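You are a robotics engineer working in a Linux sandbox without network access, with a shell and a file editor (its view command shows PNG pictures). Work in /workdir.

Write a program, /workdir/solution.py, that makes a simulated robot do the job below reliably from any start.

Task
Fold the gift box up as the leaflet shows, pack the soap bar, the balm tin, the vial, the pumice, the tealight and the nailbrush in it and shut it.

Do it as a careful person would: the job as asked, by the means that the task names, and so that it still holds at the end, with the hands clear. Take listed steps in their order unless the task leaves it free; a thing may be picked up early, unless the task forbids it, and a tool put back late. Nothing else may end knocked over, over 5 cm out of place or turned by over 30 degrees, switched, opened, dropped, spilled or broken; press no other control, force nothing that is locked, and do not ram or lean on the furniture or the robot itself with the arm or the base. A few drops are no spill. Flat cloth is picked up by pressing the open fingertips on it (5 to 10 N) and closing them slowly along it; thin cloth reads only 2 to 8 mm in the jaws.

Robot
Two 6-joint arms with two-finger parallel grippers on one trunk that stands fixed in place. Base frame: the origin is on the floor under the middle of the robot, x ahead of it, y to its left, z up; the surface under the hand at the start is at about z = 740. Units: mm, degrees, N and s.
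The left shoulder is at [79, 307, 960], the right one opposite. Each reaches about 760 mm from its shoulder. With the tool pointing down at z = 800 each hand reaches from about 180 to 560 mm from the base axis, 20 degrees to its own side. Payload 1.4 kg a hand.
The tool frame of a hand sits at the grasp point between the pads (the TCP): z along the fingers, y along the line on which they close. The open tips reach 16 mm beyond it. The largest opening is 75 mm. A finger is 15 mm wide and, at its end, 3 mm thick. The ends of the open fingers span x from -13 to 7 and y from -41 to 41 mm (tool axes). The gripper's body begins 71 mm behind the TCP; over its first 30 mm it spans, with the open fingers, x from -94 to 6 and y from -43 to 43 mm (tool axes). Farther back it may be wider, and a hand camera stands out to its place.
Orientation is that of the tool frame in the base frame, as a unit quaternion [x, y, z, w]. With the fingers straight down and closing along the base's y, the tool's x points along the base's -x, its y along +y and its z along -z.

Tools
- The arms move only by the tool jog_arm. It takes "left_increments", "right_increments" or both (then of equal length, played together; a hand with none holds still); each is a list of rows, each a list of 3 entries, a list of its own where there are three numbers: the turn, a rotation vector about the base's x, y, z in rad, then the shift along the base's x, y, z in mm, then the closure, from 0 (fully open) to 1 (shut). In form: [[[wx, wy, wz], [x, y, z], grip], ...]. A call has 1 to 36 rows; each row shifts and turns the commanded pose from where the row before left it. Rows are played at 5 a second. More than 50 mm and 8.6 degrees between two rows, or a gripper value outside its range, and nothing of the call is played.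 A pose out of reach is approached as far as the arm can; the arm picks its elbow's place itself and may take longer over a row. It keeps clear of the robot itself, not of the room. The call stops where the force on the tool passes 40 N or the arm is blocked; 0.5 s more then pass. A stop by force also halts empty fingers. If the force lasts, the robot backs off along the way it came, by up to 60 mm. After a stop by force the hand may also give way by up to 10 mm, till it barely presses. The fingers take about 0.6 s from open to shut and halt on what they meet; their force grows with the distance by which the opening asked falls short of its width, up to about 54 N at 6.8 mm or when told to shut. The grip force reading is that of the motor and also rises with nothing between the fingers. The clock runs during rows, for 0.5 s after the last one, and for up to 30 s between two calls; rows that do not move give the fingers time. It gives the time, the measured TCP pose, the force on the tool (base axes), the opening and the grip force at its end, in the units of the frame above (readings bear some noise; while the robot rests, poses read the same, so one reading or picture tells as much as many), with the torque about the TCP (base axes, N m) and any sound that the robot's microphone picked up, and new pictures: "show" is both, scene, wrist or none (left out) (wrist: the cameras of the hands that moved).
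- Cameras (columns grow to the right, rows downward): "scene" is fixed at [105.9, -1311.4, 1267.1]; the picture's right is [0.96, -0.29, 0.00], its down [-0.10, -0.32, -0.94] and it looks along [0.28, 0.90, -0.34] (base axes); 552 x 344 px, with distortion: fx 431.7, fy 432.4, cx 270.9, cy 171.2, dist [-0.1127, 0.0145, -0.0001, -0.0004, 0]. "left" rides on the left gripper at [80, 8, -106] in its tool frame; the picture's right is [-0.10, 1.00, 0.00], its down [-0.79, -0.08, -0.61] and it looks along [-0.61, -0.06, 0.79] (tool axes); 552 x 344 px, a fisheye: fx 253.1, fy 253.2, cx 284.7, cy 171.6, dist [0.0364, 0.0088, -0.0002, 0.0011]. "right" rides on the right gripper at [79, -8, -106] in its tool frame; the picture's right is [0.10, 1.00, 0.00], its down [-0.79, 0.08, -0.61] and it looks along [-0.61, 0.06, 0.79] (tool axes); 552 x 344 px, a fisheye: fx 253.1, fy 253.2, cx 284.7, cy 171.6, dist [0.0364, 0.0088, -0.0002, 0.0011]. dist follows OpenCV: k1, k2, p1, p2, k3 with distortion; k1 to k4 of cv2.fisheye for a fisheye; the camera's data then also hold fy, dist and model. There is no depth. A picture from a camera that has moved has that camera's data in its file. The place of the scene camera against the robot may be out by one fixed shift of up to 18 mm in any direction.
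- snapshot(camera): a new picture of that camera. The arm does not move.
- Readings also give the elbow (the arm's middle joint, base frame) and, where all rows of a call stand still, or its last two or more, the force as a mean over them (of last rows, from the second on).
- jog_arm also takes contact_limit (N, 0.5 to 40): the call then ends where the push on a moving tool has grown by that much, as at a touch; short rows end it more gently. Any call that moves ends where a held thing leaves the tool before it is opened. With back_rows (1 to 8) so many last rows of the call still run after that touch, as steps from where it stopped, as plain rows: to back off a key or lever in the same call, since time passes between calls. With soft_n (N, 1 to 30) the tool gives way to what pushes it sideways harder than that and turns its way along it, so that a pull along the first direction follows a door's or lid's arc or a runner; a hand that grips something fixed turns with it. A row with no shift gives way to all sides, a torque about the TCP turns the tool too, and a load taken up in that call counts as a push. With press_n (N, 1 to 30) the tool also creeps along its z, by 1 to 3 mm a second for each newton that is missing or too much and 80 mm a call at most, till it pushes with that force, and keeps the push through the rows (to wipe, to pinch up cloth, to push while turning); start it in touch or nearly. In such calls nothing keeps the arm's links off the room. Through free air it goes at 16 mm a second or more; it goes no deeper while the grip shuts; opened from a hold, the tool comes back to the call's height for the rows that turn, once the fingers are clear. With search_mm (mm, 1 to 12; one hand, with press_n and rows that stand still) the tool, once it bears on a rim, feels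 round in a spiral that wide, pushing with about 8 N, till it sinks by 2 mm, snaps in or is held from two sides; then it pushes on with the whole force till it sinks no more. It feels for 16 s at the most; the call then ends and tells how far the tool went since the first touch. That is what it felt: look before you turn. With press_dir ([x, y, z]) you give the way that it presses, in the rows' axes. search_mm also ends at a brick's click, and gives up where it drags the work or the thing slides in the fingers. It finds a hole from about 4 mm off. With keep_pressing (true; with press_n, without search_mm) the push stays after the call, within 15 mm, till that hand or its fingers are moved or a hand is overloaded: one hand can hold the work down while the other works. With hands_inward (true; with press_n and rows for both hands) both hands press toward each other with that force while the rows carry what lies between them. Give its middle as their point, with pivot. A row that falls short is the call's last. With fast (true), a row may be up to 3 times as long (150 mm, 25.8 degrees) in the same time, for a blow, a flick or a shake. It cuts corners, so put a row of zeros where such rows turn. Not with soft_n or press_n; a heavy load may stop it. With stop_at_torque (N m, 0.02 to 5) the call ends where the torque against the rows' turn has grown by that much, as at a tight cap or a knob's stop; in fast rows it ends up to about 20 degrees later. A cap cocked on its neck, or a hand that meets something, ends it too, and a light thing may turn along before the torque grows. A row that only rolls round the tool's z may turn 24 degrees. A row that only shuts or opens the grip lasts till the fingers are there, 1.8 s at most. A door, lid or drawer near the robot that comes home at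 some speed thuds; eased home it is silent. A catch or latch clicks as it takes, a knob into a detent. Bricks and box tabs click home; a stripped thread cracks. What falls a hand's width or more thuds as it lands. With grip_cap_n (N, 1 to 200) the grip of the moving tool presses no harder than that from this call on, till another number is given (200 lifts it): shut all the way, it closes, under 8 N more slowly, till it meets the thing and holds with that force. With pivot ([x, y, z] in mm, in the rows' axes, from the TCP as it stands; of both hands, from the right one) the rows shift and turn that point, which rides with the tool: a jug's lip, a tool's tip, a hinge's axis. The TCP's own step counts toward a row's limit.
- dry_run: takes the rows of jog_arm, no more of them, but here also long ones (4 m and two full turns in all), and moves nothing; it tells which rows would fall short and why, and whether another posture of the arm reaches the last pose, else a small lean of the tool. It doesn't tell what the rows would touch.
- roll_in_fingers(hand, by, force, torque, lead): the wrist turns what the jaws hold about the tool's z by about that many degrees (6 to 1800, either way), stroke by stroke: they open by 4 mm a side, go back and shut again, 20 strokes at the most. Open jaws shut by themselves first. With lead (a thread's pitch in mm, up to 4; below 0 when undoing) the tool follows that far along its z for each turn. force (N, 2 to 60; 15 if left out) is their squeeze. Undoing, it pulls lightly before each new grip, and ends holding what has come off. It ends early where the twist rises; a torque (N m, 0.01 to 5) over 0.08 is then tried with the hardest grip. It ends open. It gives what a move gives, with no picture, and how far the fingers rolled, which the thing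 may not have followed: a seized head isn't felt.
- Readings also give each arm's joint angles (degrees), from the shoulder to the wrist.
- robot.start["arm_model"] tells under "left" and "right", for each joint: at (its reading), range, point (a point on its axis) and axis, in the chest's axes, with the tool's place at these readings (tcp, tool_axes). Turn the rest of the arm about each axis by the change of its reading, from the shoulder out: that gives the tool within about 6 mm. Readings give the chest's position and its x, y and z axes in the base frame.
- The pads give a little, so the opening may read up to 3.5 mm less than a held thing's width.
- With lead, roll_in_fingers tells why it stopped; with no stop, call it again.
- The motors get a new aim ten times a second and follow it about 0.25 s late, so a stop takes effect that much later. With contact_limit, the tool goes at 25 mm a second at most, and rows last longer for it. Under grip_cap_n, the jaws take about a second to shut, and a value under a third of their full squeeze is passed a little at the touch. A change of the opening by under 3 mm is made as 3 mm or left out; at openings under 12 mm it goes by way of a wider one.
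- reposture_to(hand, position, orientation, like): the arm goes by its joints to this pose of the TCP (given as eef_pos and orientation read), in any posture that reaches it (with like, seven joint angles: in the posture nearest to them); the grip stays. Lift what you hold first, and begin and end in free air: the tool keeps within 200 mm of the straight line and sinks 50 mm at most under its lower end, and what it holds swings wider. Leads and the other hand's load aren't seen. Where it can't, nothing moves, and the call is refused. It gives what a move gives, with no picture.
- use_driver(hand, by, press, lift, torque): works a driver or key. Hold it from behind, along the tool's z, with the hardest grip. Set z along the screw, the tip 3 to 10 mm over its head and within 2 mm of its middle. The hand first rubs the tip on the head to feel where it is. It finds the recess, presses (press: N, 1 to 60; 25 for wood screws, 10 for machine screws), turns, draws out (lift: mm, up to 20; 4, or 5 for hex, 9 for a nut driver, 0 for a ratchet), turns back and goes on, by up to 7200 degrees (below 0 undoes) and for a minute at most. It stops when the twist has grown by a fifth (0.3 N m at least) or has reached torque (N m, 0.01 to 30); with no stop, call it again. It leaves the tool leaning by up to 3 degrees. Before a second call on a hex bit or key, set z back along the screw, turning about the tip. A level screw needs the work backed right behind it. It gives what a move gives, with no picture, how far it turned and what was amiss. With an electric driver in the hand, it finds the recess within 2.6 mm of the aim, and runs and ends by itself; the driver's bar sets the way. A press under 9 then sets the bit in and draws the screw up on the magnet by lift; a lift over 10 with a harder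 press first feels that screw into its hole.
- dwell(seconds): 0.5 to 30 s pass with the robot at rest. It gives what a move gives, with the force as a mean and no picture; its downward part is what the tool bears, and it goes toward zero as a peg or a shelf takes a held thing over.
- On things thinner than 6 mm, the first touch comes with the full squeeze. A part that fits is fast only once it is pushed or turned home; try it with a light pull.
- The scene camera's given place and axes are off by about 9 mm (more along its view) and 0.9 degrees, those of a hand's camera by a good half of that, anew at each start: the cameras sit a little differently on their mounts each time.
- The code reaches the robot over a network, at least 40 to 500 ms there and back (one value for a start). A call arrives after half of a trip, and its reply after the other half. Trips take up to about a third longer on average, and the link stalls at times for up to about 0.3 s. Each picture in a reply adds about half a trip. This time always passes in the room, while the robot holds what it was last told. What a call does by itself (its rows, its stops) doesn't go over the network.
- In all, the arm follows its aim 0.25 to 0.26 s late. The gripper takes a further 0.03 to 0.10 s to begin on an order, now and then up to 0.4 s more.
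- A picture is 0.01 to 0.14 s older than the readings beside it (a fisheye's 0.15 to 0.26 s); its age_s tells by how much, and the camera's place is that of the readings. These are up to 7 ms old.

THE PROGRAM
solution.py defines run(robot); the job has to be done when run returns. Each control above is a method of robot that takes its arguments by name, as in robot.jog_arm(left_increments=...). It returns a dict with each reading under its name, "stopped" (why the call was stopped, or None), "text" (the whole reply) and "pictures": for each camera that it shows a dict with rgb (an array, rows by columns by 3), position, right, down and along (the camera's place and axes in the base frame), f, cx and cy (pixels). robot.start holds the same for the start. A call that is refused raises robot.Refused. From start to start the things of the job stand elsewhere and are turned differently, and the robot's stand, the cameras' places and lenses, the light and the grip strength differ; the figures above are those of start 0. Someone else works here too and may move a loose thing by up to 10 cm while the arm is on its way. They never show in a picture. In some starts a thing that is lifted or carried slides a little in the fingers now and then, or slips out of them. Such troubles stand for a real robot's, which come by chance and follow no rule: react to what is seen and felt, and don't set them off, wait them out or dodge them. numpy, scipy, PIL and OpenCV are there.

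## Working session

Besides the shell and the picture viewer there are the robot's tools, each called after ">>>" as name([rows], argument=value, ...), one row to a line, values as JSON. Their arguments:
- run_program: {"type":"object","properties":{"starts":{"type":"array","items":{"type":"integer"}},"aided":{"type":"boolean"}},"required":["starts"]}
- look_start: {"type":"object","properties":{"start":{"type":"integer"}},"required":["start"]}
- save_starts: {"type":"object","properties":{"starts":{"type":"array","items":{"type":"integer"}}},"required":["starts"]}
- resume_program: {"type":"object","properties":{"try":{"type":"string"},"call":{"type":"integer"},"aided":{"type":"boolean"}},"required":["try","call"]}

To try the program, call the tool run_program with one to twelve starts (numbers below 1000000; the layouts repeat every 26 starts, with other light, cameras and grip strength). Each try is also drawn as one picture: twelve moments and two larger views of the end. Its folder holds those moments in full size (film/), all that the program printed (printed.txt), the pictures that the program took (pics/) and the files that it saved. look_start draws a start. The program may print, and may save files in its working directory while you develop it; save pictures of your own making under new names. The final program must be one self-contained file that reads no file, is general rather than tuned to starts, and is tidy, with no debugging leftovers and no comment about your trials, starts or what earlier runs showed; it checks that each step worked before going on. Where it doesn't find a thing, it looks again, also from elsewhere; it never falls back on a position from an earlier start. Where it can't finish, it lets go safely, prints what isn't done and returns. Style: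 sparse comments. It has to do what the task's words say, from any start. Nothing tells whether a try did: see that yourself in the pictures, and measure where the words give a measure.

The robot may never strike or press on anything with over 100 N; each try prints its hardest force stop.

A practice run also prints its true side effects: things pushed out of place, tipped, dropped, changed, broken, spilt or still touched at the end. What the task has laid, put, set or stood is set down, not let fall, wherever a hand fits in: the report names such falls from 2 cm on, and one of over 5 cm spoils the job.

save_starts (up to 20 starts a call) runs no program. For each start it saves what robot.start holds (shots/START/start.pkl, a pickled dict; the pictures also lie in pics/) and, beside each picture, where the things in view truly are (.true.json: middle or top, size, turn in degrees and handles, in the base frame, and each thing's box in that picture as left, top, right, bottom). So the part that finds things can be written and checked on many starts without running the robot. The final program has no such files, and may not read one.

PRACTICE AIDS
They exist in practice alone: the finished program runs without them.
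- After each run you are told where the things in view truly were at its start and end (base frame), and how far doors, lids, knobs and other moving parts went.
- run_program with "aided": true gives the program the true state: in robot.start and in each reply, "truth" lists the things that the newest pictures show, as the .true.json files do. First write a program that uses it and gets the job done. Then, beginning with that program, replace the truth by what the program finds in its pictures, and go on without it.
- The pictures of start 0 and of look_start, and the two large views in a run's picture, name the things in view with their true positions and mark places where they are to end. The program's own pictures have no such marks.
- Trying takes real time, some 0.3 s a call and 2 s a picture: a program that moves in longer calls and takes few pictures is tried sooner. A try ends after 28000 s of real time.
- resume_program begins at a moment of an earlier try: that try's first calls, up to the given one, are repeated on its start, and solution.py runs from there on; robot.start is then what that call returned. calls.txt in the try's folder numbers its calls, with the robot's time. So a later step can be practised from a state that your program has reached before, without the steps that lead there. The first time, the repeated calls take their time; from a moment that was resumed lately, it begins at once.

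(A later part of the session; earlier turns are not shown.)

```bash
cd /workdir && wc -l src/*.py dev/*.py && cat src/h_fold.py
```

```text
   108 src/a_geom.py
   111 src/b_arm.py
    78 src/c_box.py
   248 src/d_see.py
   174 src/e_cell.py
   383 src/f_moves.py
   142 src/g_look.py
   170 src/g_survey.py
   489 src/h_fold.py
   131 src/i_pack.py
   117 src/j_job.py
    12 src/z_run.py
     7 dev/build.py
    44 dev/cam.py
   135 dev/devtools.py
   126 dev/devtools_old.py
     1 dev/e0.py
    25 dev/e1.py
    20 dev/e10.py
    36 dev/e11.py
    32 dev/e12.py
    31 dev/e2.py
    30 dev/e20.py
    34 dev/e21.py
    18 dev/e22.py
    26 dev/e3.py
    18 dev/e4.py
    20 dev/e5.py
    19 dev/e6.py
    14 dev/e7.py
     9 dev/e8.py
    18 dev/e9.py
    65 dev/flatfit.py
     7 dev/g1.py
    11 dev/g2.py
    20 dev/g3.py
    11 dev/g4.py
    13 dev/g5.py
    32 dev/g6.py
    18 dev/g7.py
    15 dev/g8.py
    12 dev/g9.py
     6 dev/gh.py
    56 dev/ghost.py
    45 dev/kin.py
    36 dev/lay.py
  2141 dev/lib.py
    13 dev/mont.py
    21 dev/p1.py
    22 dev/p2.py
    29 dev/p3.py
    37 dev/p4.py
    17 dev/p5.py
    27 dev/p6.py
    17 dev/p7.py
    34 dev/p8.py
    18 dev/p9.py
    52 dev/rig.py
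    17 dev/sv.py
    20 dev/t1.py
    21 dev/t10.py
    15 dev/t11.py
    26 dev/t12.py
     8 dev/t13.py
    11 dev/t14.py
     9 dev/t15.py
    13 dev/t16.py
    20 dev/t17.py
    13 dev/t18.py
    22 dev/t19.py
    17 dev/t2.py
    23 dev/t20.py
     8 dev/t21.py
    14 dev/t22.py
    17 dev/t23.py
     9 dev/t24.py
    17 dev/t25.py
    50 dev/t3.py
    41 dev/t4.py
    26 dev/t5.py
    22 dev/t6.py
    56 dev/t7.py
    41 dev/t8.py
    15 dev/t9.py
    16 dev/truth.py
    15 dev/v1.py
    25 dev/w1.py
     8 dev/w2.py
     6 dev/w3.py
  6222 total


# ---------------------------------------------------------------- folding

TAG = {1: "L", -1: "R"}
SIDE = 49.4


def grasp(name, u, v, way, flip):
    """A grip on a panel by its faces: the fingertips at the flat place (u, v), pointing along the heading way."""
    z, y = vec(cos(way), sin(way), 0), vec(0, 0, flip)
    return name, vec(u, v, CARD / 2), np.array([np.cross(y, z), y, z]).T


def upright_grasp(name, s, u, w, lean, facing=1):
    """A grip from above on a side or an ear, w over the table, leaning toward +u, the slanted edge facing +u or -u."""
    return grasp(name + TAG[s], u, s * (104.9 + w), -s * (90 + lean), -s * facing)


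def gripping(hold, shape, back=0.0, grip=None):
    name, at, R = hold
    Q, t = fold_frames(shape)[name]
    return Aim(Q @ (at - back * R[:, 2]) + t, Q @ R, TIP, grip, shape=shape)


def carried(aim, Q, about, shift=(0, 0, 0)):
    return aim._replace(at=Q @ (aim.at - about) + about + shift, R=Q @ aim.R)


def springs_to(held):
    """Where a crease comes to rest after it was held at an angle."""
    return max(0.0, 0.62 * held - 5.5)


class Folder(Surveyor):
    def arm_at(self, s):
        return self.left if s > 0 else self.right

    def shape(self, **angles):
        return {**self.angles, **angles}

    def pry(self, arm, finger):
        """Lift a flat side's edge by friction; whether the pad kept its hold."""
        def braced(aim, step):
            drag = self.pressing._replace(push=self.pressing.push - 0.3 * aim.push * (1, 1, 0))
            self.together({arm: [aim], self.holder: [drag]}, step, rest=1)

        self.move(arm, [finger(SIDE + 6, up=16), finger(SIDE + 6, up=5)], 14, rest=1)
        self.settle(arm)
        self.move(arm, [finger(SIDE + 6, across=-0.5), finger(SIDE, along=1, across=-1), finger(SIDE, along=3, across=-2)], 3)
        braced(finger(SIDE, along=14, across=-2), 4)
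        self.tell("squeezed", arm, finger(0).point)
        self.move(arm, [finger(SIDE, a, along=14, across=min(5, a / 3)) for a in np.linspace(0, 38, 9)[1:]], 4, rest=2)
        self.tell("pried", arm, finger(0).point)
        held = np.linalg.norm(arm.pushing(finger(0).point)) > 4
        braced(finger(SIDE + 8, up=24), 6)
        return held

    def fold_side(self, s):
        """Pry a side up a little, get a finger under it and swing it well past upright."""
        arm, name, out = self.arm_at(s), "side" + TAG[s], vec(0, s, 0)

        def finger(u, lean_u, lean_v, r, a=0, up=0, along=0, across=0):
            R, ray, normal = tool(0, lean_u, s * lean_v), out * cos(a) + UP * sin(a), UP * cos(a) - out * sin(a)
            return Aim(vec(u, s * 106.4, 0.5 + up) + r * ray, R, low_corner(R, s * 25), closure(50), across * normal - along * ray)

        def swing(lean, a, force):
            return finger(u, lean, 12, 38, a, across=force)._replace(shape=self.shape(**{name: a}))

        def flat(u, *leans):
            return [finger(u, *leans, SIDE + 8, up=62), finger(u, *leans, SIDE, along=14)]

        u, = self.choose(arm, by_cost(((0, -20, -40, -55), 0, 1)), lambda u: flat(u, 1, 12), enough=10)
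        lean, = self.prepare(arm, by_cost((range(-45, 16, 5), 0, 1)), lambda lean: flat(u, 1, 12) + [swing(lean, 90, 3), swing(lean, 165, 9)],
                             [(u, -s * 28), (u, -s * 45)], 18)
        if self.angles[name] < 20:
            slants = [leans for leans in ((1, 12), (4, 15), (-2, 12), (1, 22), (6, 9), (1, 12)) if self.rate(arm, flat(u, *leans))[0] > 2]
            if not any(self.pry(arm, partial(finger, u, *leans)) for leans in slants):
                raise Trouble("the finger slips off the side's edge")
        self.move(arm, [finger(u, lean, 12, SIDE + 6, up=h) for h in (14, 1)], 8)
        self.move(arm, [finger(u, lean, 12, SIDE, a, -14, 7 - a / 10, 4.2) for a in np.linspace(21, 70, 7)], 7)
        self.tell("up", arm, swing(lean, 0, 0).point)
        self.move(arm, [swing(lean, a, a / 18) for a in range(75, 166, 15)], 10)
        self.wait(6)
        self.tell("over", arm)
        bent = np.linalg.norm(arm.pushing(swing(lean, 0, 0).point)) > 7
        self.move(arm, [swing(lean, a, f) for a, f in ((145, 2), (120, 0), (95, 0), (75, 0))] + [finger(u, lean, 12, 15, up=68)], 16)
        if bent:
            self.angles.update({name: 90, "fear" + TAG[s]: -18, "bear" + TAG[s]: -18})

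    def astride(self, hold, shape, width, back=0.0):
        """The grip for a shape, opened and shifted so that the panel as it stands is midway between the fingers."""
        (name, at, R), aim = hold, gripping(hold, shape, back, closure(width))
        Q, t = fold_frames(self.angles)[name]
        across = [(Q @ (at + R @ (x, 0, -h)) + t - aim.at) @ aim.R[:, 1] for x, h in ((7, 0), (-8, 0), (7, 24), (-32, 24))]
        return aim._replace(at=aim.at + aim.R[:, 1] * (max(across) + min(across)) / 2)

    def take_hold(self, holds, shape, width=60, back=42):
        """Grip panels {arm: grasp}, which brings them to the shape."""
        for arm, hold in holds.items():
            self.travel(arm, self.astride(hold, shape, width, back), alone=bool(self.other(arm).exit), rest=0)
        self.together({arm: [self.astride(hold, shape, width)] for arm, hold in holds.items()}, 10, rest=1)
        self.together({arm: [self.astride(hold, shape, 24), gripping(hold, shape, grip=closure(14)), gripping(hold, shape, grip=SHUT)]
                       for arm, hold in holds.items()}, 5, rest=2)
        for arm, hold in holds.items():
            arm.hold = gripping(hold, shape)
            arm.exit = [self.astride(hold, shape, 45), self.astride(hold, shape, 45, back)]
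        for arm, hold in holds.items():
            self.tell("hold " + hold[0], arm)
            self.expect(arm, 0.8, 13, "the card")

    def hold_sides(self, arms, options, moves=lambda: ()):
        """Grip each arm's own side by the first option (u, lean, ...) that lets it carry the box through moves(...)."""
        shape = self.shape(sideL=88, sideR=88)

        def room(arm, u, lean, *rest):
            hold = upright_grasp("side", arm.side, u, 18, lean)
            aim = gripping(hold, shape, grip=SHUT)
            aims = [self.astride(hold, shape, 60, 42), aim] + [carried(aim, *move)._replace(shape=FLAT) for move in moves(*rest)]
            ears = self.gap_to_box(self.fingers(aim, closure(45)), shape, ("floor", hold[0]))
            return min(12, ears + 2, self.rate(arm, aims, least=2)[0])

        best = -np.inf, None
        for option in options:
            best = max(best, (min(room(arm, *option) for arm in arms), option), key=lambda b: b[0])
            if best[0] >= 12:
                break
        self.note(arms[0], (max(best[0], -99), best[1], None))
        self.need(arms[0], best[0])
        self.leave(*arms)
        self.take_hold({arm: upright_grasp("side", arm.side, best[1][0], 18, best[1][1]) for arm in arms}, shape)
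        self.angles.update({"side" + TAG[arm.side]: 89.0 for arm in arms})
        return best[1][2:]

    def box_gap(self, box):
        """How far the box at a place keeps from all else on the table."""
        P = rim_points(fold_frames(self.angles), RIM[::2])[0] @ rz(box[2]).T + (*box[:2], TABLE)
        balls = np.c_[P, np.zeros(len(P))]
        lying = [block for block in self.blocks.values() if block is not TRUNK and not self.in_tray(vec(*block.at, TABLE))]
        return min(gap_to_blocks(balls, lying), gap_to_blocks(balls[P[:, 2] > TABLE + 10], [TRUNK]), P[:, 0].min() - 110)

    def box_way(self, goal):
        """Places to slide the box through to a goal, or None."""
        least = min(5, self.box_gap(self.box) - 1)
        for *shift, part in by_cost(((-30, -15, 0), 0, 1), ((-30, -15, 0, 15, 30), 0, 1), ((0, 0.5, 1), 0.5, 20)):
            via = np.r_[(self.box + goal)[:2] / 2 + shift, self.box[2] + part * (goal - self.box)[2]]
            way = [*np.linspace(self.box, via, 5)[1:], *np.linspace(via, goal, 5)[1:]]
            if all(self.box_gap(box) > least for box in way):
                return way

    def slide_box(self, way):
        moves = [(rz(box[2] - self.box[2]), np.zeros(3), self.to_box(vec(*box[:2], TABLE))[0]) for box in way]
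        arms = list(self.arms.values())
        self.hold_sides(arms, by_cost(((-20, 0), 0, 0.5), ((-40, -25, -10, 5), -10, 1)), lambda: moves[1::2])
        self.together({arm: [carried(arm.hold, *move) for move in moves] for arm in arms}, 8, rest=2)
        self.box = way[-1]
        self.settle(*arms)
        self.leave(*arms)

    def make_room(self, x, steps, enough, slack):
        """Slide the box toward x ahead, in the middle, till one of the steps has room; gives that step and whether the box moved."""
        def cost(box):
            return np.linalg.norm((box - (x, 0, 0)) * (1, 0.4, 2))

        grid = by_cost((x + np.arange(-40, 41, 5), x, 1), (range(-180, 181, 10), 0, 0.4), (range(-20, 21, 5), 0, 2))
        free = (box for box in grid if self.box_gap(box) > 6 and self.box_way(box))
        first, tried, best = next(free, self.box), [], (-np.inf, None, None)
        for box in chain([self.box] if cost(self.box) < cost(first) + slack else [], [first], free, [self.box]):
            if len(tried) < 12 and all(np.abs((box - other) / (9, 25, 4)).max() > 1 for other in tried) or box is self.box:
                tried.append(box)
                for step in steps:
                    best = max(best, (self.rehearse(step, box), box, step), key=lambda b: b[0])
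                    self.tell(f"rehearsed {box} {best[0]:.0f}")
                    if best[0] >= enough:
                        break
            if best[0] >= enough or len(tried) >= 12:
                break
        room, box, step = best
        if step is None:
            raise Trouble("there is no place on the table where the hands have room")
        moved = box is not self.box
        if moved:
            self.slide_box(self.box_way(box))
        return step, moved

    def tilt(self, e):
        """With both sides in the hands, rock the tray over its front (e = -1) or back crease, so the table bends that wall."""
        def move(a, ahead):
            return ry(e * a), vec(e * 76.6, 0, CARD / 2), vec(ahead * min(1, a / 30), 0, 0)

        if e < 0:
            options = by_cost(((-15, 0, 15), 0, 0.2), ((0, 10, 20), 10, 0.3), ((50, 55, 60, 65), 65, 2), ((0, 20, 40), 0, 0.1))
        else:
            options = by_cost(((-15, 0, 15), 0, 0.2), ((-45, -35, -25), -30, 0.3), ((32, 36, 40, 44), 42, 2), ((0,), 0, 0))
        arms = list(self.arms.values())
        top, ahead = self.hold_sides(arms, options, lambda top, ahead: [move(a, ahead) for a in np.linspace(0, top, 4)[1:]])
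        angles = np.linspace(0, top, 7)
        self.together({arm: [carried(arm.hold, *move(a, ahead))._replace(push=-1.5 * UP) for a in angles[1:]] for arm in arms}, 5)
        self.wait(5)
        self.tell("tilted", self.right)
        self.together({arm: [carried(arm.hold, *move(a, ahead)) for a in angles[-2::-1]] for arm in arms}, 6, rest=2)
        self.angles["front" if e < 0 else "back"] = springs_to(top)
        self.leave(*arms)

    def fold_ear(self, s, e, most, end):
        """Turn an ear in by strokes of the wrist, far enough that it springs back to the angle end."""
        arm, name = self.arm_at(s), ("fear" if e < 0 else "bear")
        others = self.balls(self.other(arm))

        def shape(a):
            return self.shape(**{name + TAG[s]: a, "side" + TAG[s]: 88})

        def hold(facing, lean):
            return upright_grasp(name, s, e * (73.2 + (32 if facing == e else 46)), 32, e * lean, facing)

        def opening(a):
            return 50 if a > 70 else 65

        def stroke(facing, lean):
            """The first and last angle in reach."""
            g, start = hold(facing, lean), self.angles[name + TAG[s]]

            def fits(a, *backs):
                aims = [self.astride(g, shape(a), opening(a), back) for back in backs] + [gripping(g, shape(a), grip=SHUT)]
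                return self.rate(arm, aims, others, least=4)[0] > 4

            first = last = next((a for a in start + np.arange(0, 31, 5) if fits(a, 32, 0)), None)
            while last is not None and last < most and fits(min(most, last + 5)):
                last = min(most, last + 5)
            return (-1 if first is None else last - 0.1 * abs(lean) - 0.1 * (first - start)), first, last, facing, lean

        for _ in range(3):
            score, first, last, *option = max(stroke(facing, lean) for facing in (e, -e) for lean in (0, -12, 12))
            self.note(arm, (score, (first or 0, last or 0, *option), None))
            if score < self.angles[name + TAG[s]] + 20:
                break
            g = hold(*option)
            self.take_hold({arm: g}, shape(first), opening(first), 32)
            self.tell("ear", arm)
            self.move(arm, [gripping(g, shape(a)) for a in np.linspace(first, last, 2 + int((last - first) / 12))[1:]], 6)
            self.wait(5 if last > most - 8 else 2)
            self.tell("held", arm)
            self.expect(arm, 0.8, 6, "the ear")
            rest = max(first, min(end, springs_to(last) + 6))
            self.move(arm, [gripping(g, shape(a)) for a in np.linspace(last, rest, 6)[1:]], 6)
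            self.angles[name + TAG[s]] = min(end, springs_to(last))
            arm.exit = [self.astride(g, shape(rest), 32, back) for back in (0, 32)]
            self.leave(arm)
            self.tell("off")
            if last > most - 8:
                return
        raise Trouble("an ear is out of reach")

    def roll_front(self, arm):
        """Push the front wall up, then roll the inner wall over the ears between the fingers."""
        def axes(lean_u, lean_v):
            R = tool(-90 * arm.side, lean_u, arm.side * lean_v)
            return R, np.sign(R[0, 1])

        def raising(a, f, v, lean_u, lean_v, gap=0):
            (R, inward), shape = axes(lean_u * max(0, 1 - a / 90), lean_v), self.shape(front=a)
            at = on_panel(shape, "inner", -180.5, v, 0.5) - (gap, 0, 0)
            return Aim(at, R, vec(-0.5, inward * 5.3, 3), SHUT, f * vec(cos(15), 0, sin(15)), shape)

        def jaws(outer, inner, w, push, v, lean_u, lean_v):
            R, inward = axes(0, lean_v)
            width = max(0, inner - outer)
            return Aim(vec(inner, v, w), R, low_corner(R, inward * (width / 2 + 1e-3)), closure(width), push)

        def rolling(a, f, *option):
            top = np.clip(a - 12, a / 2, 90)
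            shape = self.shape(front=90, top=top, inner=a - top)
            Q, t = fold_frames(shape)["inner"]
            u, _, w = Q @ vec(-166, 0, 0) + t - (np.interp(a, (80, 100), (3, 0)), 0, 0)
            return jaws(np.interp(a, (30, 75), (-82, -89)), u, w, f * vec(max(0, Q[0, 2]), 0, Q[2, 2]), *option)._replace(shape=shape)

        start = self.angles["front"]

        def outline(*option):
            outside = raising(start, 0, *option, gap=8)
            return [outside._replace(at=outside.at + 25 * UP), outside, raising(60, 3, *option),
                    rolling(10, 5, *option), rolling(90, 7, *option), rolling(170, 7, *option)]

        options = by_cost((arm.side * vec(20, 40, 59), 50 * arm.side, 0.2), ((-10, 0, 10, 15), -10, 1), ((0, 12), 0, 1))
        option = self.prepare(arm, options, outline, [(20, -arm.side * 45), (45, -arm.side * 60)], 18)
        self.move(arm, outline(*option)[1:2] + [raising(start, 0, *option)], 8)
        self.move(arm, [raising(a, 3.5 - a / 60, *option) for a in np.linspace(start + 5, 90, 7)], 7, rest=2)
        self.tell("front up", arm)
        self.move(arm, [rolling(a, 4.5, *option) for a in range(15, 106, 15)], 5)
        self.tell("rolling", arm, rolling(105, 0, *option).point)
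        self.insist(arm, [jaws(outer, -35, w, -f * UP, *option) for outer, w, f in ((-87, 32, 7), (-81, 19, 8), (-78.5, 8, 8), (-78.5, 8, 2))], 5, rest=1)
        self.tell(f"rolled w{arm.width:.1f}", arm)
        for inner in (-46, -58):
            self.insist(arm, [jaws(-78.3, inner, 7, -2 * UP, *option)], 3, rest=2)
            self.tell(f"closing w{arm.width:.1f}", arm)
        pinch = jaws(-73.3, -73.3, 7, 0 * UP, *option)
        self.insist(arm, [pinch], 3, rest=3)
        self.tell(f"pinched w{arm.width:.1f}", arm)
        self.expect(arm, 5.5, 12, "the doubled wall")
        self.angles.update(front=90, top=90, inner=90, sideL=90, sideR=90, fearL=90, fearR=90)
        self.lock_front(arm, pinch._replace(point=pinch.point * (1, 0, 1)))

    def lock_front(self, arm, pinch):
        """While one hand pinches the rolled wall, the other presses it down till its tabs click into the floor."""
        other, clicks = self.other(arm), self.clicks

        def aims(v, yaw, lean):
            R, at = tool(other.side * yaw, 0, other.side * lean), vec(-71.5, other.side * v, 52)
            return [Aim(at + 40 * UP, R, TIP, SHUT), Aim(at + 7 * UP, R), Aim(at, R, push=-3 * UP), Aim(at, R, push=-20 * UP)]

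        options = by_cost(((40, 60, 80), 60, 0.3), ((-50, -25, 0, 25, 50), 0, 0.4), ((5, 15, 25, 35), 10, 0.8))
        down = aims(*self.choose(other, options, aims, enough=10, avoid=self.balls(arm, grip=closure(20))))
        self.travel(other, down[0], alone=True)
        self.move(other, down[1:2], 10, rest=1)
        self.settle(other)
        self.move(other, down[2:], 4, rest=1)
        self.tell("pressed", other)
        for grip, cap in ((SHUT, 7), (closure(16), 7), (SHUT, 25), (SHUT, 7), (closure(16), 7), (SHUT, 200), (SHUT, 7)):
            if self.robot and self.clicks > clicks and cap > 7:
                break
            self.insist(arm, [pinch._replace(grip=grip)], 3, rest=5, grip_cap_n=cap)
            self.tell(f"eased w{arm.width:.1f}", other)
        self.move(arm, [pinch._replace(grip=closure(36))], rest=2, grip_cap_n=200)
        self.tell("open", other)
        self.move(other, down[2::-1], 8)
        if self.robot and self.clicks == clicks:
            raise Trouble("the front wall's tabs do not click")
        self.move(arm, [pinch._replace(at=pinch.at + 60 * UP, grip=None)], 14)

    def hold_wall(self, arm, avoid, shapes, force=5):
        """Grip the front wall or the hand's own side, clear of the other arm's sweep, and bear down on it."""
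        def hold(wall, along, lean):
            if wall:
                return upright_grasp("side", arm.side, along, 20, -lean)
            name, at, R = grasp("front", -76.6 - 20, -arm.side * along, -arm.side * lean, arm.side)
            return name, at + (0, 0, 3.3), R

        def aims(*option):
            g = hold(*option)
            fingers = self.fingers(gripping(g, self.angles), closure(45))
            held = ("floor", g[0]) if option[0] else ("floor", "front", "top", "inner", "fearL", "fearR")
            clear = min(self.gap_to_box(fingers, shape, held) for shape in shapes) > 6
            return [gripping(g, self.angles, 44 / cos(option[2]), closure(45)), gripping(g, self.angles, 0, SHUT)] if clear else []

        options = by_cost(((0, 1), 1, 5), ((-75, -60, -45, -30, -15), -45, 0.3), ((0, 15, 30, 45, 55), 15, 0.6))
        best = max(((min(room, 14), -k, o) for k, o in enumerate(options)
                    for room in [self.rate(arm, aims(*o), avoid, shapes, 2)[0]]), key=lambda b: b[:2])
        self.note(arm, (best[0], best[2], None))
        self.need(arm, best[0])
        self.take_hold({arm: hold(*best[2])}, self.angles, 45, 44 / cos(best[2][2]))
        self.move(arm, [arm.hold._replace(push=-force * UP)])
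        arm.exit.insert(0, arm.hold)

    def raise_lid(self, arm):
        """Slip the fingers under a wing from the side and swing the back wall and the lid up."""
        s, name = arm.side, "wing" + TAG[arm.side]

        def push(a, f, yaw, lean_u, lean_v, out=0):
            lid = np.interp(a, (0, 98, 135), (0, 8, 45))
            shape, R = self.shape(back=a - lid, lid=lid), tool(s * yaw, lean_u, s * lean_v)
            Q, t = fold_frames(shape)[name]
            at = Q @ vec(205, s * 126, 0) + t
            X = (at + FINGER_SKIN @ R.T - t) @ Q
            at = at - Q[:, 2] * X[outside(name, X[:, :2]) < 0, 2].max() + (0, s * out, 0)
            return Aim(at, R, TIP, SHUT, f * (Q[:, 2] - vec(0, s * max(0, cos(a)), 0)), shape)

        start = self.angles["back"] + self.angles["lid"]

        def outline(*pose):
            under = push(start - 5, 0, *pose, out=28)
            return [under._replace(at=under.at + (0, s * 12, 50), shape=None), under._replace(shape=None),
                    *[push(a, 1.5, *pose) for a in (start, 60, 90, 126)]]

        pose = self.choose(arm, by_cost((range(-60, 41, 20), 0, 0.3), ((-15, 0, 15), 0, 1), ((35, 45, 55), 45, 1)), outline)
        aims = outline(*pose)
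        self.note(arm, (self.rate(arm, aims)[0], pose, None))
        self.leave(arm)
        self.travel(arm, aims[0])
        self.hold_wall(self.other(arm), self.rate(arm, aims)[1], [aim.shape for aim in aims[2:]])
        self.move(arm, [aims[1], push(start - 5, 0, *pose)], 10)
        self.move(arm, [push(a, 2.5, *pose) for a in np.linspace(start + 10, 126, 10)], 9)
        self.wait(10)
        self.tell("lid", arm)
        self.move(arm, [push(a, 0, *pose) for a in (110, 90, 70, 50)] + [push(50, 0, *pose, out=45)], 14)
        self.angles.update(back=44, lid=12)
        self.tell("off")

    def hooking(self, hold, depth, shape):
        """Come down astride a panel of the leaning lid, draw it up to the shape with the rear finger, and grip it."""
        end, aims = gripping(hold, shape, grip=SHUT), []
        for t in np.linspace(0, 1, 5):
            now = gripping(hold, {n: a + t * (shape[n] - a) for n, a in self.angles.items()})
            width, at = 56 - 32 * t, now.at + depth * (end.R - now.R)[:, 2]
            aims.append(now._replace(at=at, R=end.R, point=TIP + (0, np.sign(end.R[0, 1]) * width / 2, 0), grip=closure(width)))
        behind = aims[0]._replace(at=aims[0].at + (14, 0, 0))
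        return [behind._replace(at=behind.at + (depth + 22) * UP), behind, *aims[1:], end._replace(grip=closure(14)), end]

    def turn_lid_panel(self, arm, options, make):
        """Grip a wing or the flap and carry it through shapes, while the other hand holds the tray."""
        def outline(*option):
            hold, depth, shapes = make(*option)
            return self.hooking(hold, depth, shapes[0]) + [gripping(hold, shape, grip=SHUT) for shape in shapes[1:]]

        option = self.choose(arm, options, outline, enough=9)
        (hold, depth, shapes), aims = make(*option), outline(*option)
        self.note(arm, (self.rate(arm, aims)[0], option, None))
        self.leave(self.other(arm))
        self.travel(arm, aims[0])
        self.hold_wall(self.other(arm), self.rate(arm, aims)[1], [shapes[0], shapes[-1]])
        self.move(arm, aims[1:2], 10, rest=1)
        self.move(arm, aims[2:8], 8, rest=2)
        self.tell("caught", arm)
        self.expect(arm, 0.8, 6, "the card")
        self.move(arm, aims[8:], 6)
        self.wait(5)
        self.tell("held", arm)
        name = hold[0]
        self.angles[name] = springs_to(shapes[-1][name])
        loose = {**shapes[-1], name: self.angles[name] + 4}
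        self.move(arm, [gripping(hold, {**loose, name: a}) for a in np.linspace(shapes[-1][name], loose[name], 5)[1:]], 6)
        self.move(arm, [gripping(hold, loose, grip=closure(24))], rest=2)
        end = gripping(hold, self.angles)._replace(R=gripping(hold, loose).R)
        arm.exit = [end._replace(grip=closure(34)), end._replace(at=end.at - 45 * end.R[:, 2])]
        self.leave(arm)
        self.tell("off")

    def fold_wing(self, s):
        name = "wing" + TAG[s]

        def make(tilt, lid):
            shapes = [self.shape(**{name: a}, back=80, lid=lid) for a in np.linspace(0, 146, 9)]
            return grasp(name, 234, s * 130, 180 + s * tilt, -s), 18, shapes

        self.turn_lid_panel(self.arm_at(s), by_cost(((32, 40, 48), 40, 1), ((10, 20, 30), 15, 0.5)), make)

    def bend_flap(self, arm):
        def make(top, v, tilt, flip, first, last):
            path = np.linspace((min(85, first - 18), max(18, first - 85), 0), (last - 8, 8, top), 9)
            shapes = [self.shape(back=back, lid=lid, flap=flap) for back, lid, flap in path]
            return grasp("flap", 284, arm.side * v, 180 + arm.side * tilt, flip), 26, shapes

        self.turn_lid_panel(arm, by_cost(((115, 125, 135), 135, 3), ((0, 35), 35, 0.1), ((-15, 0, 15), 0, 0.3), ((-1, 1), 0, 0),
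                                         ((95, 105, 115), 105, 0.4), ((38, 48, 58), 52, 0.6)), make)

    def shut_lid(self, arm):
        """Draw the lid over with one finger's pad, tuck the flap in with the other finger, and press the lid home."""
        start, other, s = self.angles["back"] + self.angles["lid"], self.other(arm), arm.side

        def push(a, f, v, slant, width=60, gap=0):
            back = np.interp(a, (start, 112), (self.angles["back"], 90))
            shape = self.shape(back=back, lid=a - back)
            Q, t = fold_frames(shape)["lid"]
            slope = np.interp(a, (60, 90, 103, 142, 157, 168, 169, 170), (62, 52, 40, 38, 66, 55, 72, 86))
            R = ry(slope) @ rz(-s * slant * np.interp(a, (142, 157), (1, 0))) @ np.array([(0, s, 0), (0, 0, s), (1, 0, 0)]).T
            over = np.interp(a, (103, 142), (16, 26))
            point, u = (vec(-0.5, s * width / 2, 16 - over), 270.5) if a < 142 else (vec(-0.5, s * width / 2, 16), 270.5 - over)
            down = np.interp(a, (start, 90, 103, 150), (0.5, 1, 3, 0)) * (gap == 0)
            return Aim(Q @ vec(u, s * v, 0) + t + gap * UP, R, point, closure(width), f * Q[:, 2] - down * Q[:, 0], shape)

        def outline(*option):
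            return [push(start, 0, *option, gap=45), *[push(a, 2, *option) for a in (start, 75, 90, 103, 142, 157)],
                    push(168, 3, *option, 27), push(180, 15, *option)]

        option = self.choose(arm, by_cost(((15, 30, 45), 35, 0.3), ((0, 15, 30), 15, 0.5)), outline)
        aims = outline(*option)
        self.note(arm, (self.rate(arm, aims)[0], option, None))
        self.travel(arm, aims[0])
        self.hold_wall(other, self.rate(arm, aims[:5])[1], [aim.shape for aim in aims[1:5:3]])
        self.move(arm, [push(start, 0, *option, gap=8)], 9)
        self.move(arm, [push(start, 0, *option)], 4, rest=1)
        self.tell("on", arm, aims[1].point)
        for a in (70, 88, 103):
            self.move(arm, [push(b, np.interp(b - start, (0, 25), (0, 1.5)), *option) for b in (a - 10, a)], 7, rest=1)
            self.tell(f"{a}", arm, aims[1].point)
        self.angles = aims[4].shape
        self.park(other)
        for a, f, w in ((111, 1, 60), (120, 1.5, 60), (131, 2, 60), (142, 2, 60), (150, 2, 60), (157, 1.5, 60), (157, 1.5, 38), (157, 1.5, 27), (163, 2, 27),
                        (168, 2.5, 27), (169, 2.5, 36), (170, 2.5, 60), (175, 3, 60), (180, 5, 60), (180, 10, 60), (180, 15, 60)):
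            aim = push(a, f, *option, w)
            self.insist(arm, [aim], 5, rest=2)
            self.tell(f"{a} {f} {w}", arm, aim.point)
        self.wait(5)
        self.angles.update(back=90, lid=90)
        for h in (0, 10, 60):
            self.move(arm, [push(180, 0, *option, gap=h)], 5, rest=3)
            self.tell(f"off {h}", arm, aim.point)

    def tell(self, *a):
        pass
```

```bash
cd /workdir && cat src/j_job.py src/z_run.py dev/devtools.py dev/ghost.py
```

```text
# ---------------------------------------------------------------- the job


class Job(Packer):
    def attempt(self, act):
        """Gives the trouble that an act ran into, if any."""
        try:
            act()
        except Trouble as trouble:
            self.tell("TROUBLE " + str(trouble))
            self.back_off()
            return trouble

    def repeat(self, act, done, look=None, tries=4):
        """Act and look till the step is done."""
        self.margin = 0
        for _ in range(tries):
            trouble = self.attempt(act)
            if look and self.attempt(look):
                look()
            if done(trouble):
                return
        raise trouble or Trouble("it did not come out as it should")

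    def near_first(self):
        return (1, -1) if self.box[1] > 0 else (-1, 1)

    def look_at_side(self, s):
        side, front, back = (name + TAG[s] for name in ("side", "fear", "bear"))
        self.leave(self.left, self.right)
        self.look(self.arm_at(s), vec(0, s * 30, 0), {side: 6 if self.angles[side] > 78 else 45, front: 10, back: 10}, 300)

    def look_at_tray(self, arm=None, **loose):
        arm = arm or self.arm_at(self.near_first()[0])
        self.look(arm, vec(0, 0, 15), {"sideL": 6, "sideR": 6, **loose} if self.angles["front"] < 70 else loose, 300)

    def look_at_lid(self, arm=None, **loose):
        self.look(arm or self.arm_at(self.near_first()[0]), vec(70, 0, 50), {"back": 8, "lid": 8, **loose}, 310)

    def where_room(self, x, steps, look, enough=7, slack=25):
        step, moved = self.make_room(x, steps, enough, slack)
        if moved:
            look()
        step(self)

    def with_either(self, method):
        return [lambda job, s=s: method(job, job.arm_at(s)) for s in self.near_first()]

    def raise_sides(self):
        self.look(self.right, vec(0, 0, 0), {}, 300)
        for s in (-1, 1):
            self.repeat(partial(self.fold_side, s), lambda failed: self.angles["side" + TAG[s]] > 78, partial(self.look_at_side, s))

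    def fold_ears(self):
        def fold(job, s, e):
            job.hold_still(job.arm_at(-s))
            job.fold_ear(s, e, *((154, 94) if e > 0 else (148, 85)))

        for e, x in ((1, 350), (-1, 380)):
            for s in (-1, 1):
                self.repeat(partial(self.where_room, x, [partial(fold, s=s, e=e)], self.look_at_tray, 2, 15), lambda failed: not failed,
                            partial(self.look_at_tray, self.arm_at(s)))

    def hold_still(self, arm):
        if not arm.exit:
            self.hold_sides([arm], by_cost(((0,), 0, 0), ((-25, -10, 5), -10, 1)))

    def bend_front(self):
        self.repeat(partial(self.where_room, 385, [partial(Job.tilt, e=-1)], self.look_at_tray, 7, 10), lambda failed: self.angles["front"] > 16,
                    partial(self.look_at_tray, front=15))

    def fold_front(self):
        self.repeat(partial(self.where_room, 385, self.with_either(Job.roll_front), partial(self.look_at_tray, front=5)), lambda failed: not failed,
                    lambda: (self.leave(self.left, self.right), self.look_at_tray(front=25)))

    def bend_back(self):
        self.repeat(partial(self.where_room, 360, [partial(Job.tilt, e=1)], self.look_at_tray, 7, 40), lambda failed: self.angles["back"] > 9,
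                    partial(self.look_at_lid, back=12, lid=3))

    def raise_back(self):
        self.repeat(partial(self.where_room, 340, self.with_either(Job.raise_lid), self.look_at_lid, 6, 10),
                    lambda failed: self.angles["back"] + self.angles["lid"] > 42, partial(self.look_at_lid, back=20))

    def fold_wings(self):
        for s in (-1, 1):
            name = "wing" + TAG[s]
            self.repeat(partial(self.where_room, 340, [partial(Job.fold_wing, s=s)], self.look_at_lid, 5), lambda failed: self.angles[name] > 70,
                        partial(self.look_at_lid, self.arm_at(s), **{name: 25}))

    def fold_flap(self):
        self.repeat(partial(self.where_room, 340, self.with_either(Job.bend_flap), self.look_at_lid), lambda failed: not failed,
                    lambda: (self.leave(self.left, self.right), self.look_at_lid(flap=20)))

    def pack_all(self):
        for name in sorted(THINGS, key=lambda n: (self.spots[n].at[1] > 0, self.spots[n].at[0])):
            self.repeat(partial(self.pack, name), lambda failed: name in self.packed, tries=7)

    def shut(self):
        self.repeat(partial(self.where_room, 340, self.with_either(Job.shut_lid), self.look_at_lid, 4),
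                    lambda failed: self.angles["back"] + self.angles["lid"] > 174, partial(self.look_at_lid, back=20, lid=40))

    def stand_clear(self):
        for arm in self.arms.values():
            try:
                self.park(arm)
            except Trouble:
                self.back_off()


STEPS = {
    "find the box and the things": Job.survey, "fold up the sides": Job.raise_sides, "fold in the ears": Job.fold_ears,
    "fold up the front wall": Job.bend_front, "roll the wall over the ears": Job.fold_front,
    "bend the back wall": Job.bend_back, "raise the lid": Job.raise_back, "fold the wings": Job.fold_wings, "fold the flap": Job.fold_flap,
    "pack the things": Job.pack_all, "shut the lid": Job.shut,
}


def run(robot):
    job, left = Job(robot), list(STEPS)
    try:
        for step in STEPS.values():
            step(job)
            left.pop(0)
    except (Trouble, robot.Refused) as trouble:
        print(f"Not done: {', '.join(left)} ({trouble})")
        job.back_off()
    job.stand_clear()
import pickle, os, time, traceback
np.set_printoptions(precision=1, suppress=True, linewidth=170)
LOG = None
def log(*a):
    global LOG
    if LOG is None: LOG = open('log.txt', 'w')
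    print(*a, file=LOG, flush=True)

def truth_of(reply):
    return {t['name'].replace('gift box ', ''): t for t in reply.get('truth', [])}

TN = {'front wall':'front','wall top':'top','inner wall':'inner','back wall':'back','lid':'lid','lid flap':'flap','left side':'sideL','right side':'sideR',
      'left front ear':'fearL','right front ear':'fearR','left back ear':'bearL','right back ear':'bearR','left lid wing':'wingL','right lid wing':'wingR'}

def true_angles(reply):
    return {TN[n]: t['now'] for n, t in truth_of(reply).items() if n in TN}

def true_box(reply):
    b = truth_of(reply).get('gift box')
    return vec(*b['centre'][:2], wrap(b['yaw'] + 90)) if b else None

def fmt(x, n=0): return ','.join(f'{c:.{n}f}' for c in x)

def tell(cell, tag, *arms, pt=TIP):
    r = cell.reply; b = truth_of(r).get('gift box')
    s = f"{tag} t{r.get('time',0):.0f} c{cell.robot.n}"
    for a in arms:
        p, R = cell.to_box(*a.pose()); g, Rg = cell.to_box(*a.true_chain(a.goal)[:2])
        k = pt if a is arms[-1] else TIP
        s += f" {a.name[0]} tip[{fmt(p+R@k)}] lag[{fmt(p+R@k-g-Rg@k)}] P[{fmt(rz(-cell.box[2])@a.pushing(k), 1)}] w{a.width:.1f}"
    if b and (np.abs(true_box(r) - cell.__dict__.get('told_box', 0)).max() > 0.5 or b['tilt']):
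        cell.told_box = true_box(r); s += f" box[{fmt(true_box(r), 1)}]" + (f" z{b['centre'][2]} tilt{b['tilt']}" if b['tilt'] else '')
    old = cell.__dict__.setdefault('told', {})
    new = {n: v for n, v in true_angles(r).items() if abs(v - old.get(n, 0)) > 1.4}; old.update(new)
    s += ' ' + ' '.join(f'{n}={v:.0f}' for n, v in new.items())
    log(s)

def overlay(pic, eye, axes, angles, found=None, S=2):
    im = cv2.resize(np.clip(pic.rgb[:, :, ::-1], 0, 255).astype(np.uint8), None, fx=S, fy=S, interpolation=cv2.INTER_CUBIC)
    fr = fold_frames(angles); P = rim_points(fr, RIM)[0]
    d = np.linalg.norm(P - eye, axis=1); vis = hits(fr, eye, unit(P - eye)).min(0) > d - 4
    X = (P - eye) @ axes
    for u, v in pic.pixels(X)[vis & (X[:, 2] > 5)]: cv2.circle(im, (int((u + .5) * S), int((v + .5) * S)), 1, (0, 140, 0), -1)
    for u, v in ([] if found is None else found): cv2.circle(im, (int((u + .5) * S), int((v + .5) * S)), 1, (0, 0, 255), -1)
    return im

class Spy:
    def __init__(s, robot, n=0): s.robot = robot; s.start = robot.start; s.Refused = robot.Refused; s.n = n
    def __getattr__(s, k):
        f = getattr(s.robot, k)
        def g(**kw):
            s.n += 1; r = f(**kw)
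            odd = [l for l in r.get('text', '').split('\n') if l and not l.startswith(('time', 'left_', 'right_', 'chest', 'truth', 'pictures', 'picture', 'left joints allow', 'stops so far', 'right joints allow', 'taken'))]
            if 'out of reach' in r.get('text', ''): log('   joints', r['left_joint angles'], r['right_joint angles'], r['left_grip_width'], r['right_grip_width'])
            if odd: log('   >>', s.n, ' | '.join(odd)[:220])
            return r
        return g

def freeze(o):
    if isinstance(o, Arm): return ('__arm', o.name)
    if isinstance(o, Picture): return ('__pic', {**o.__dict__, 'rgb': o.rgb.astype(np.float16)})
    if isinstance(o, tuple) and hasattr(o, '_fields'): return ('__nt', type(o).__name__, [freeze(x) for x in o])
    if isinstance(o, (list, tuple)): return type(o)(freeze(x) for x in o)
    if isinstance(o, dict): return {k: freeze(v) for k, v in o.items()}
    return o

def thaw(o, arms):
    if isinstance(o, tuple) and len(o) and isinstance(o[0], str):
        if o[0] == '__arm': return arms[o[1]]
        if o[0] == '__nt': return globals()[o[1]](*[thaw(x, arms) for x in o[2]])
        if o[0] == '__pic':
            p = Picture.__new__(Picture); p.__dict__.update(o[1]); p.rgb = p.rgb.astype(np.float32); return p
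    if isinstance(o, (list, tuple)): return type(o)(thaw(x, arms) for x in o)
    if isinstance(o, dict): return {k: thaw(v, arms) for k, v in o.items()}
    return o

def dump(cell, name):
    d = {k: v for k, v in cell.__dict__.items() if k not in ('robot', 'shots', 'last_fit') and not callable(v)}
    d['reply'] = {k: v for k, v in cell.reply.items() if k != 'pictures'}
    pickle.dump((freeze(d), {h: freeze(a.__dict__) for h, a in cell.arms.items()}, cell.robot.n), open(f'{name}.state', 'wb'))
    log('CHECKPOINT', name, 'call', cell.robot.n)

def restore(robot, path, cls):
    d, ad, n = pickle.load(open(path, 'rb')); cell = cls.__new__(cls)
    arms = {h: Arm.__new__(Arm) for h in ad}
    for h, a in ad.items(): arms[h].__dict__.update(thaw(a, arms))
    cell.__dict__.update(thaw(d, arms)); cell.shots = []; cell.blocks['trunk'] = TRUNK
    cell.robot = Spy(robot, n) if robot else None
    if robot is not None: cell.reply = robot.start
    return cell

class Dev(Job):
    def tell(self, tag, arm=None, pt=TIP):
        if self.robot is None: return
        tell(self, tag, *([arm] if arm else []), pt=pt)
        if tag.startswith('TROUBLE'): print(f"  c{self.robot.n}", tag[:150])
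    def note(self, arm, b):
        if self.robot: log(' plan', arm.name, *[None if o is None else np.round(o).astype(int).tolist() for o in b[1:]], f'{b[0]:.0f}')
    def saw(self, arm, pic, loose):
        f = self.last_fit; n = self.robot.n
        tb = true_box(self.reply); ta = true_angles(self.reply)
        log(' saw', n, arm.name, fmt(self.box), '' if tb is None else 'd' + fmt(self.box - tb, 1), f and f"n{f['count']} {f['share']:.2f}",
            ' '.join(f"{n}={self.angles[n]:.0f}±{f['spread'][n] if f else 0:.1f}" + (f"({ta[n]:.0f})" if n in ta else '') for n in loose))
        cv2.imwrite(f'saw{n:04d}.jpg', overlay(pic, *self.to_box(*arm.camera()), self.angles, f and f['found'], 1))
        pickle.dump((self.to_box(*arm.camera()), self.angles, ta), open(f'saw{n:04d}.pkl', 'wb'))
    def spotted(self, arm, pic, found, seen):
        T = truth_of(self.reply); n = self.robot.n
        log(' spotted', n, arm.name, ' '.join(f"{k[:4]}[{fmt(s.at)} {s.turn:.0f} {s.score:.2f}]" + (f"d{fmt(s.at[:2] - T[k]['centre'][:2])}" if k in T and 'centre' in T[k] else '') for k, s in found.items() if k in seen),
            '| not', ' '.join(f'{k[:4]}{s.score:.2f}' for k, s in found.items() if k not in seen))
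        im = np.clip(pic.rgb[:, :, ::-1], 0, 255).astype(np.uint8).copy(); eye, axes = arm.camera()
        for k in seen:
            s, t = found[k], THINGS[k]
            P = np.c_[corners(vec(t.long, t.wide) / 2) @ rz(s.turn)[:2, :2].T + s.at[:2], np.full(4, s.at[2] + t.mark)]
            cv2.polylines(im, [np.rint(pic.pixels((P - eye) @ axes)).astype(np.int32)], True, (0, 0, 255))
        cv2.imwrite(f'saw{n:04d}s.jpg', im)

def run(robot):
    src = globals().get('FROM')
    if src: c = restore(robot, src, Dev); first = int(os.path.basename(src)[:2]) + 1
    else: c = Dev(Spy(robot)); first = 0
    if 'before' in globals(): before(c)
    names = list(STEPS); out = []; k = 0
    try:
        for k in range(first, globals().get('UPTO', len(names))):
            t = time.process_time(); log('=====', k, names[k])
            STEPS[names[k]](c); dump(c, f'{k:02d}')
            log('cpu', round(time.process_time() - t), 'angles', ' '.join(f'{n}={v:.0f}' for n, v in c.angles.items()))
            out.append(f"{k}:c{c.robot.n}t{c.reply['time']:.0f}")
        if 'after' in globals(): after(c)
    except Exception as e:
        print('FAILED at', k, repr(e)[:200]); log(traceback.format_exc())
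        if not isinstance(e, (Trouble, robot.Refused)): print(traceback.format_exc()[-400:])
        c.back_off()
    c.stand_clear()
    print(' '.join(out))
import sys,pickle,time,traceback; sys.path.insert(0,'/workdir/dev')
import numpy as np
from lib import *
import lib
np.set_printoptions(precision=0,suppress=True,linewidth=170)
LAY=pickle.load(open('/workdir/dev/layouts.pkl','rb'))
class Rob:
    def __init__(s,i): s.start=pickle.load(open(f'/workdir/shots/{i}/start.pkl','rb'))
class Ghost(Job):
    rows=0; notes=[]; pics=0; verbose=False
    def play(self,tracks,rest=0,show=None,**o):
        n=max(len(t) for t in tracks.values())+rest; self.rows+=n+2.5
        for arm,t in tracks.items():
            if t: arm.goal,arm.grip,arm.bias=t[-1]; arm.q=arm.goal.copy(); arm.width=75*(1-arm.grip)
        return {'stopped':None}
    def photograph(self,arm,goal=None):
        if goal is not None: self.travel(arm,goal,0.0,rest=2)
        self.pics+=1; self.shots=[Shot(arm,arm.q,None)]
    def glimpse_box(self,*a): pass
    def see_box(self,*a): return dict(ok=1)
    def expect(self,*a): pass
    def wait(self,s): self.rows+=5*s
    def lock_front(self,arm,pinch):
        r=self.robot; c=self.clicks
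        try: super().lock_front(arm,pinch)
        except Trouble as e:
            if 'click' not in str(e): raise
            self.move(arm,[pinch._replace(at=pinch.at+60*UP,grip=None)],14)
    def carry(self,arm,name,take,put):
        super().carry(arm,name,take,put)
        d=heading(put.R[:,0])-heading(take.R[:,0]); s=self.spots[name]
        self.set_spot(name,Spot(self.to_world(put.at)[0],s.turn+d,1))
    def spot_things(self,arm,pic,middle,reach):
        return [n for n,s in self.spots.items() if np.abs(s.at-middle)[:2].max()<reach]
    def slide_box(self,way):
        self.notes=self.notes+[f"slide{way[-1]}"]; super().slide_box(way)
    def tell(self,tag,*a):
        if self.robot and tag.startswith('TROUBLE'): self.notes=self.notes+['!'+tag[8:50]]
        if self.robot and self.verbose and tag.startswith('reh'): print(tag)
    def note(self,arm,b):
        if self.robot: self.notes=self.notes+[f"{arm.name[0]}{b[0]:.0f}"]
def ghost(i,cls=Ghost):
    c=cls(Rob(i)); L=LAY[i%26]; c.box=L['box'].copy()
    c.boards=[Block(b[:2],b[2],BOARD,748) for b in L['boards']]
    c.blocks.update(enumerate(c.boards))
    for n,it in L['items'].items(): c.set_spot([k for k in THINGS if n in k or k in n][0],Spot(vec(*it[:2],748),it[2],1))
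    return c
def survey(starts=range(26),first=1,last=99,cls=Ghost):
    for i in starts:
        c=ghost(i,cls); t=time.time(); b0=c.box.copy(); res='ok'
        try:
            for k,(n,f) in enumerate(STEPS.items()):
                if first<=k<=last: c.notes=c.notes+[f'|{k}']; t1=time.time(); f(c); c.notes=c.notes+[f'({time.time()-t1:.0f}s)']*(time.time()-t1>20)
        except Trouble as e: res='FAIL '+str(e)
        print(i,b0,res,f'{c.rows/5:.0f}s p{c.pics} cpu{time.time()-t:.0f}',' '.join(c.notes).replace('.','').replace('  ',' '),flush=True)
if __name__=='__main__': survey([int(a) for a in sys.argv[1:]])
```

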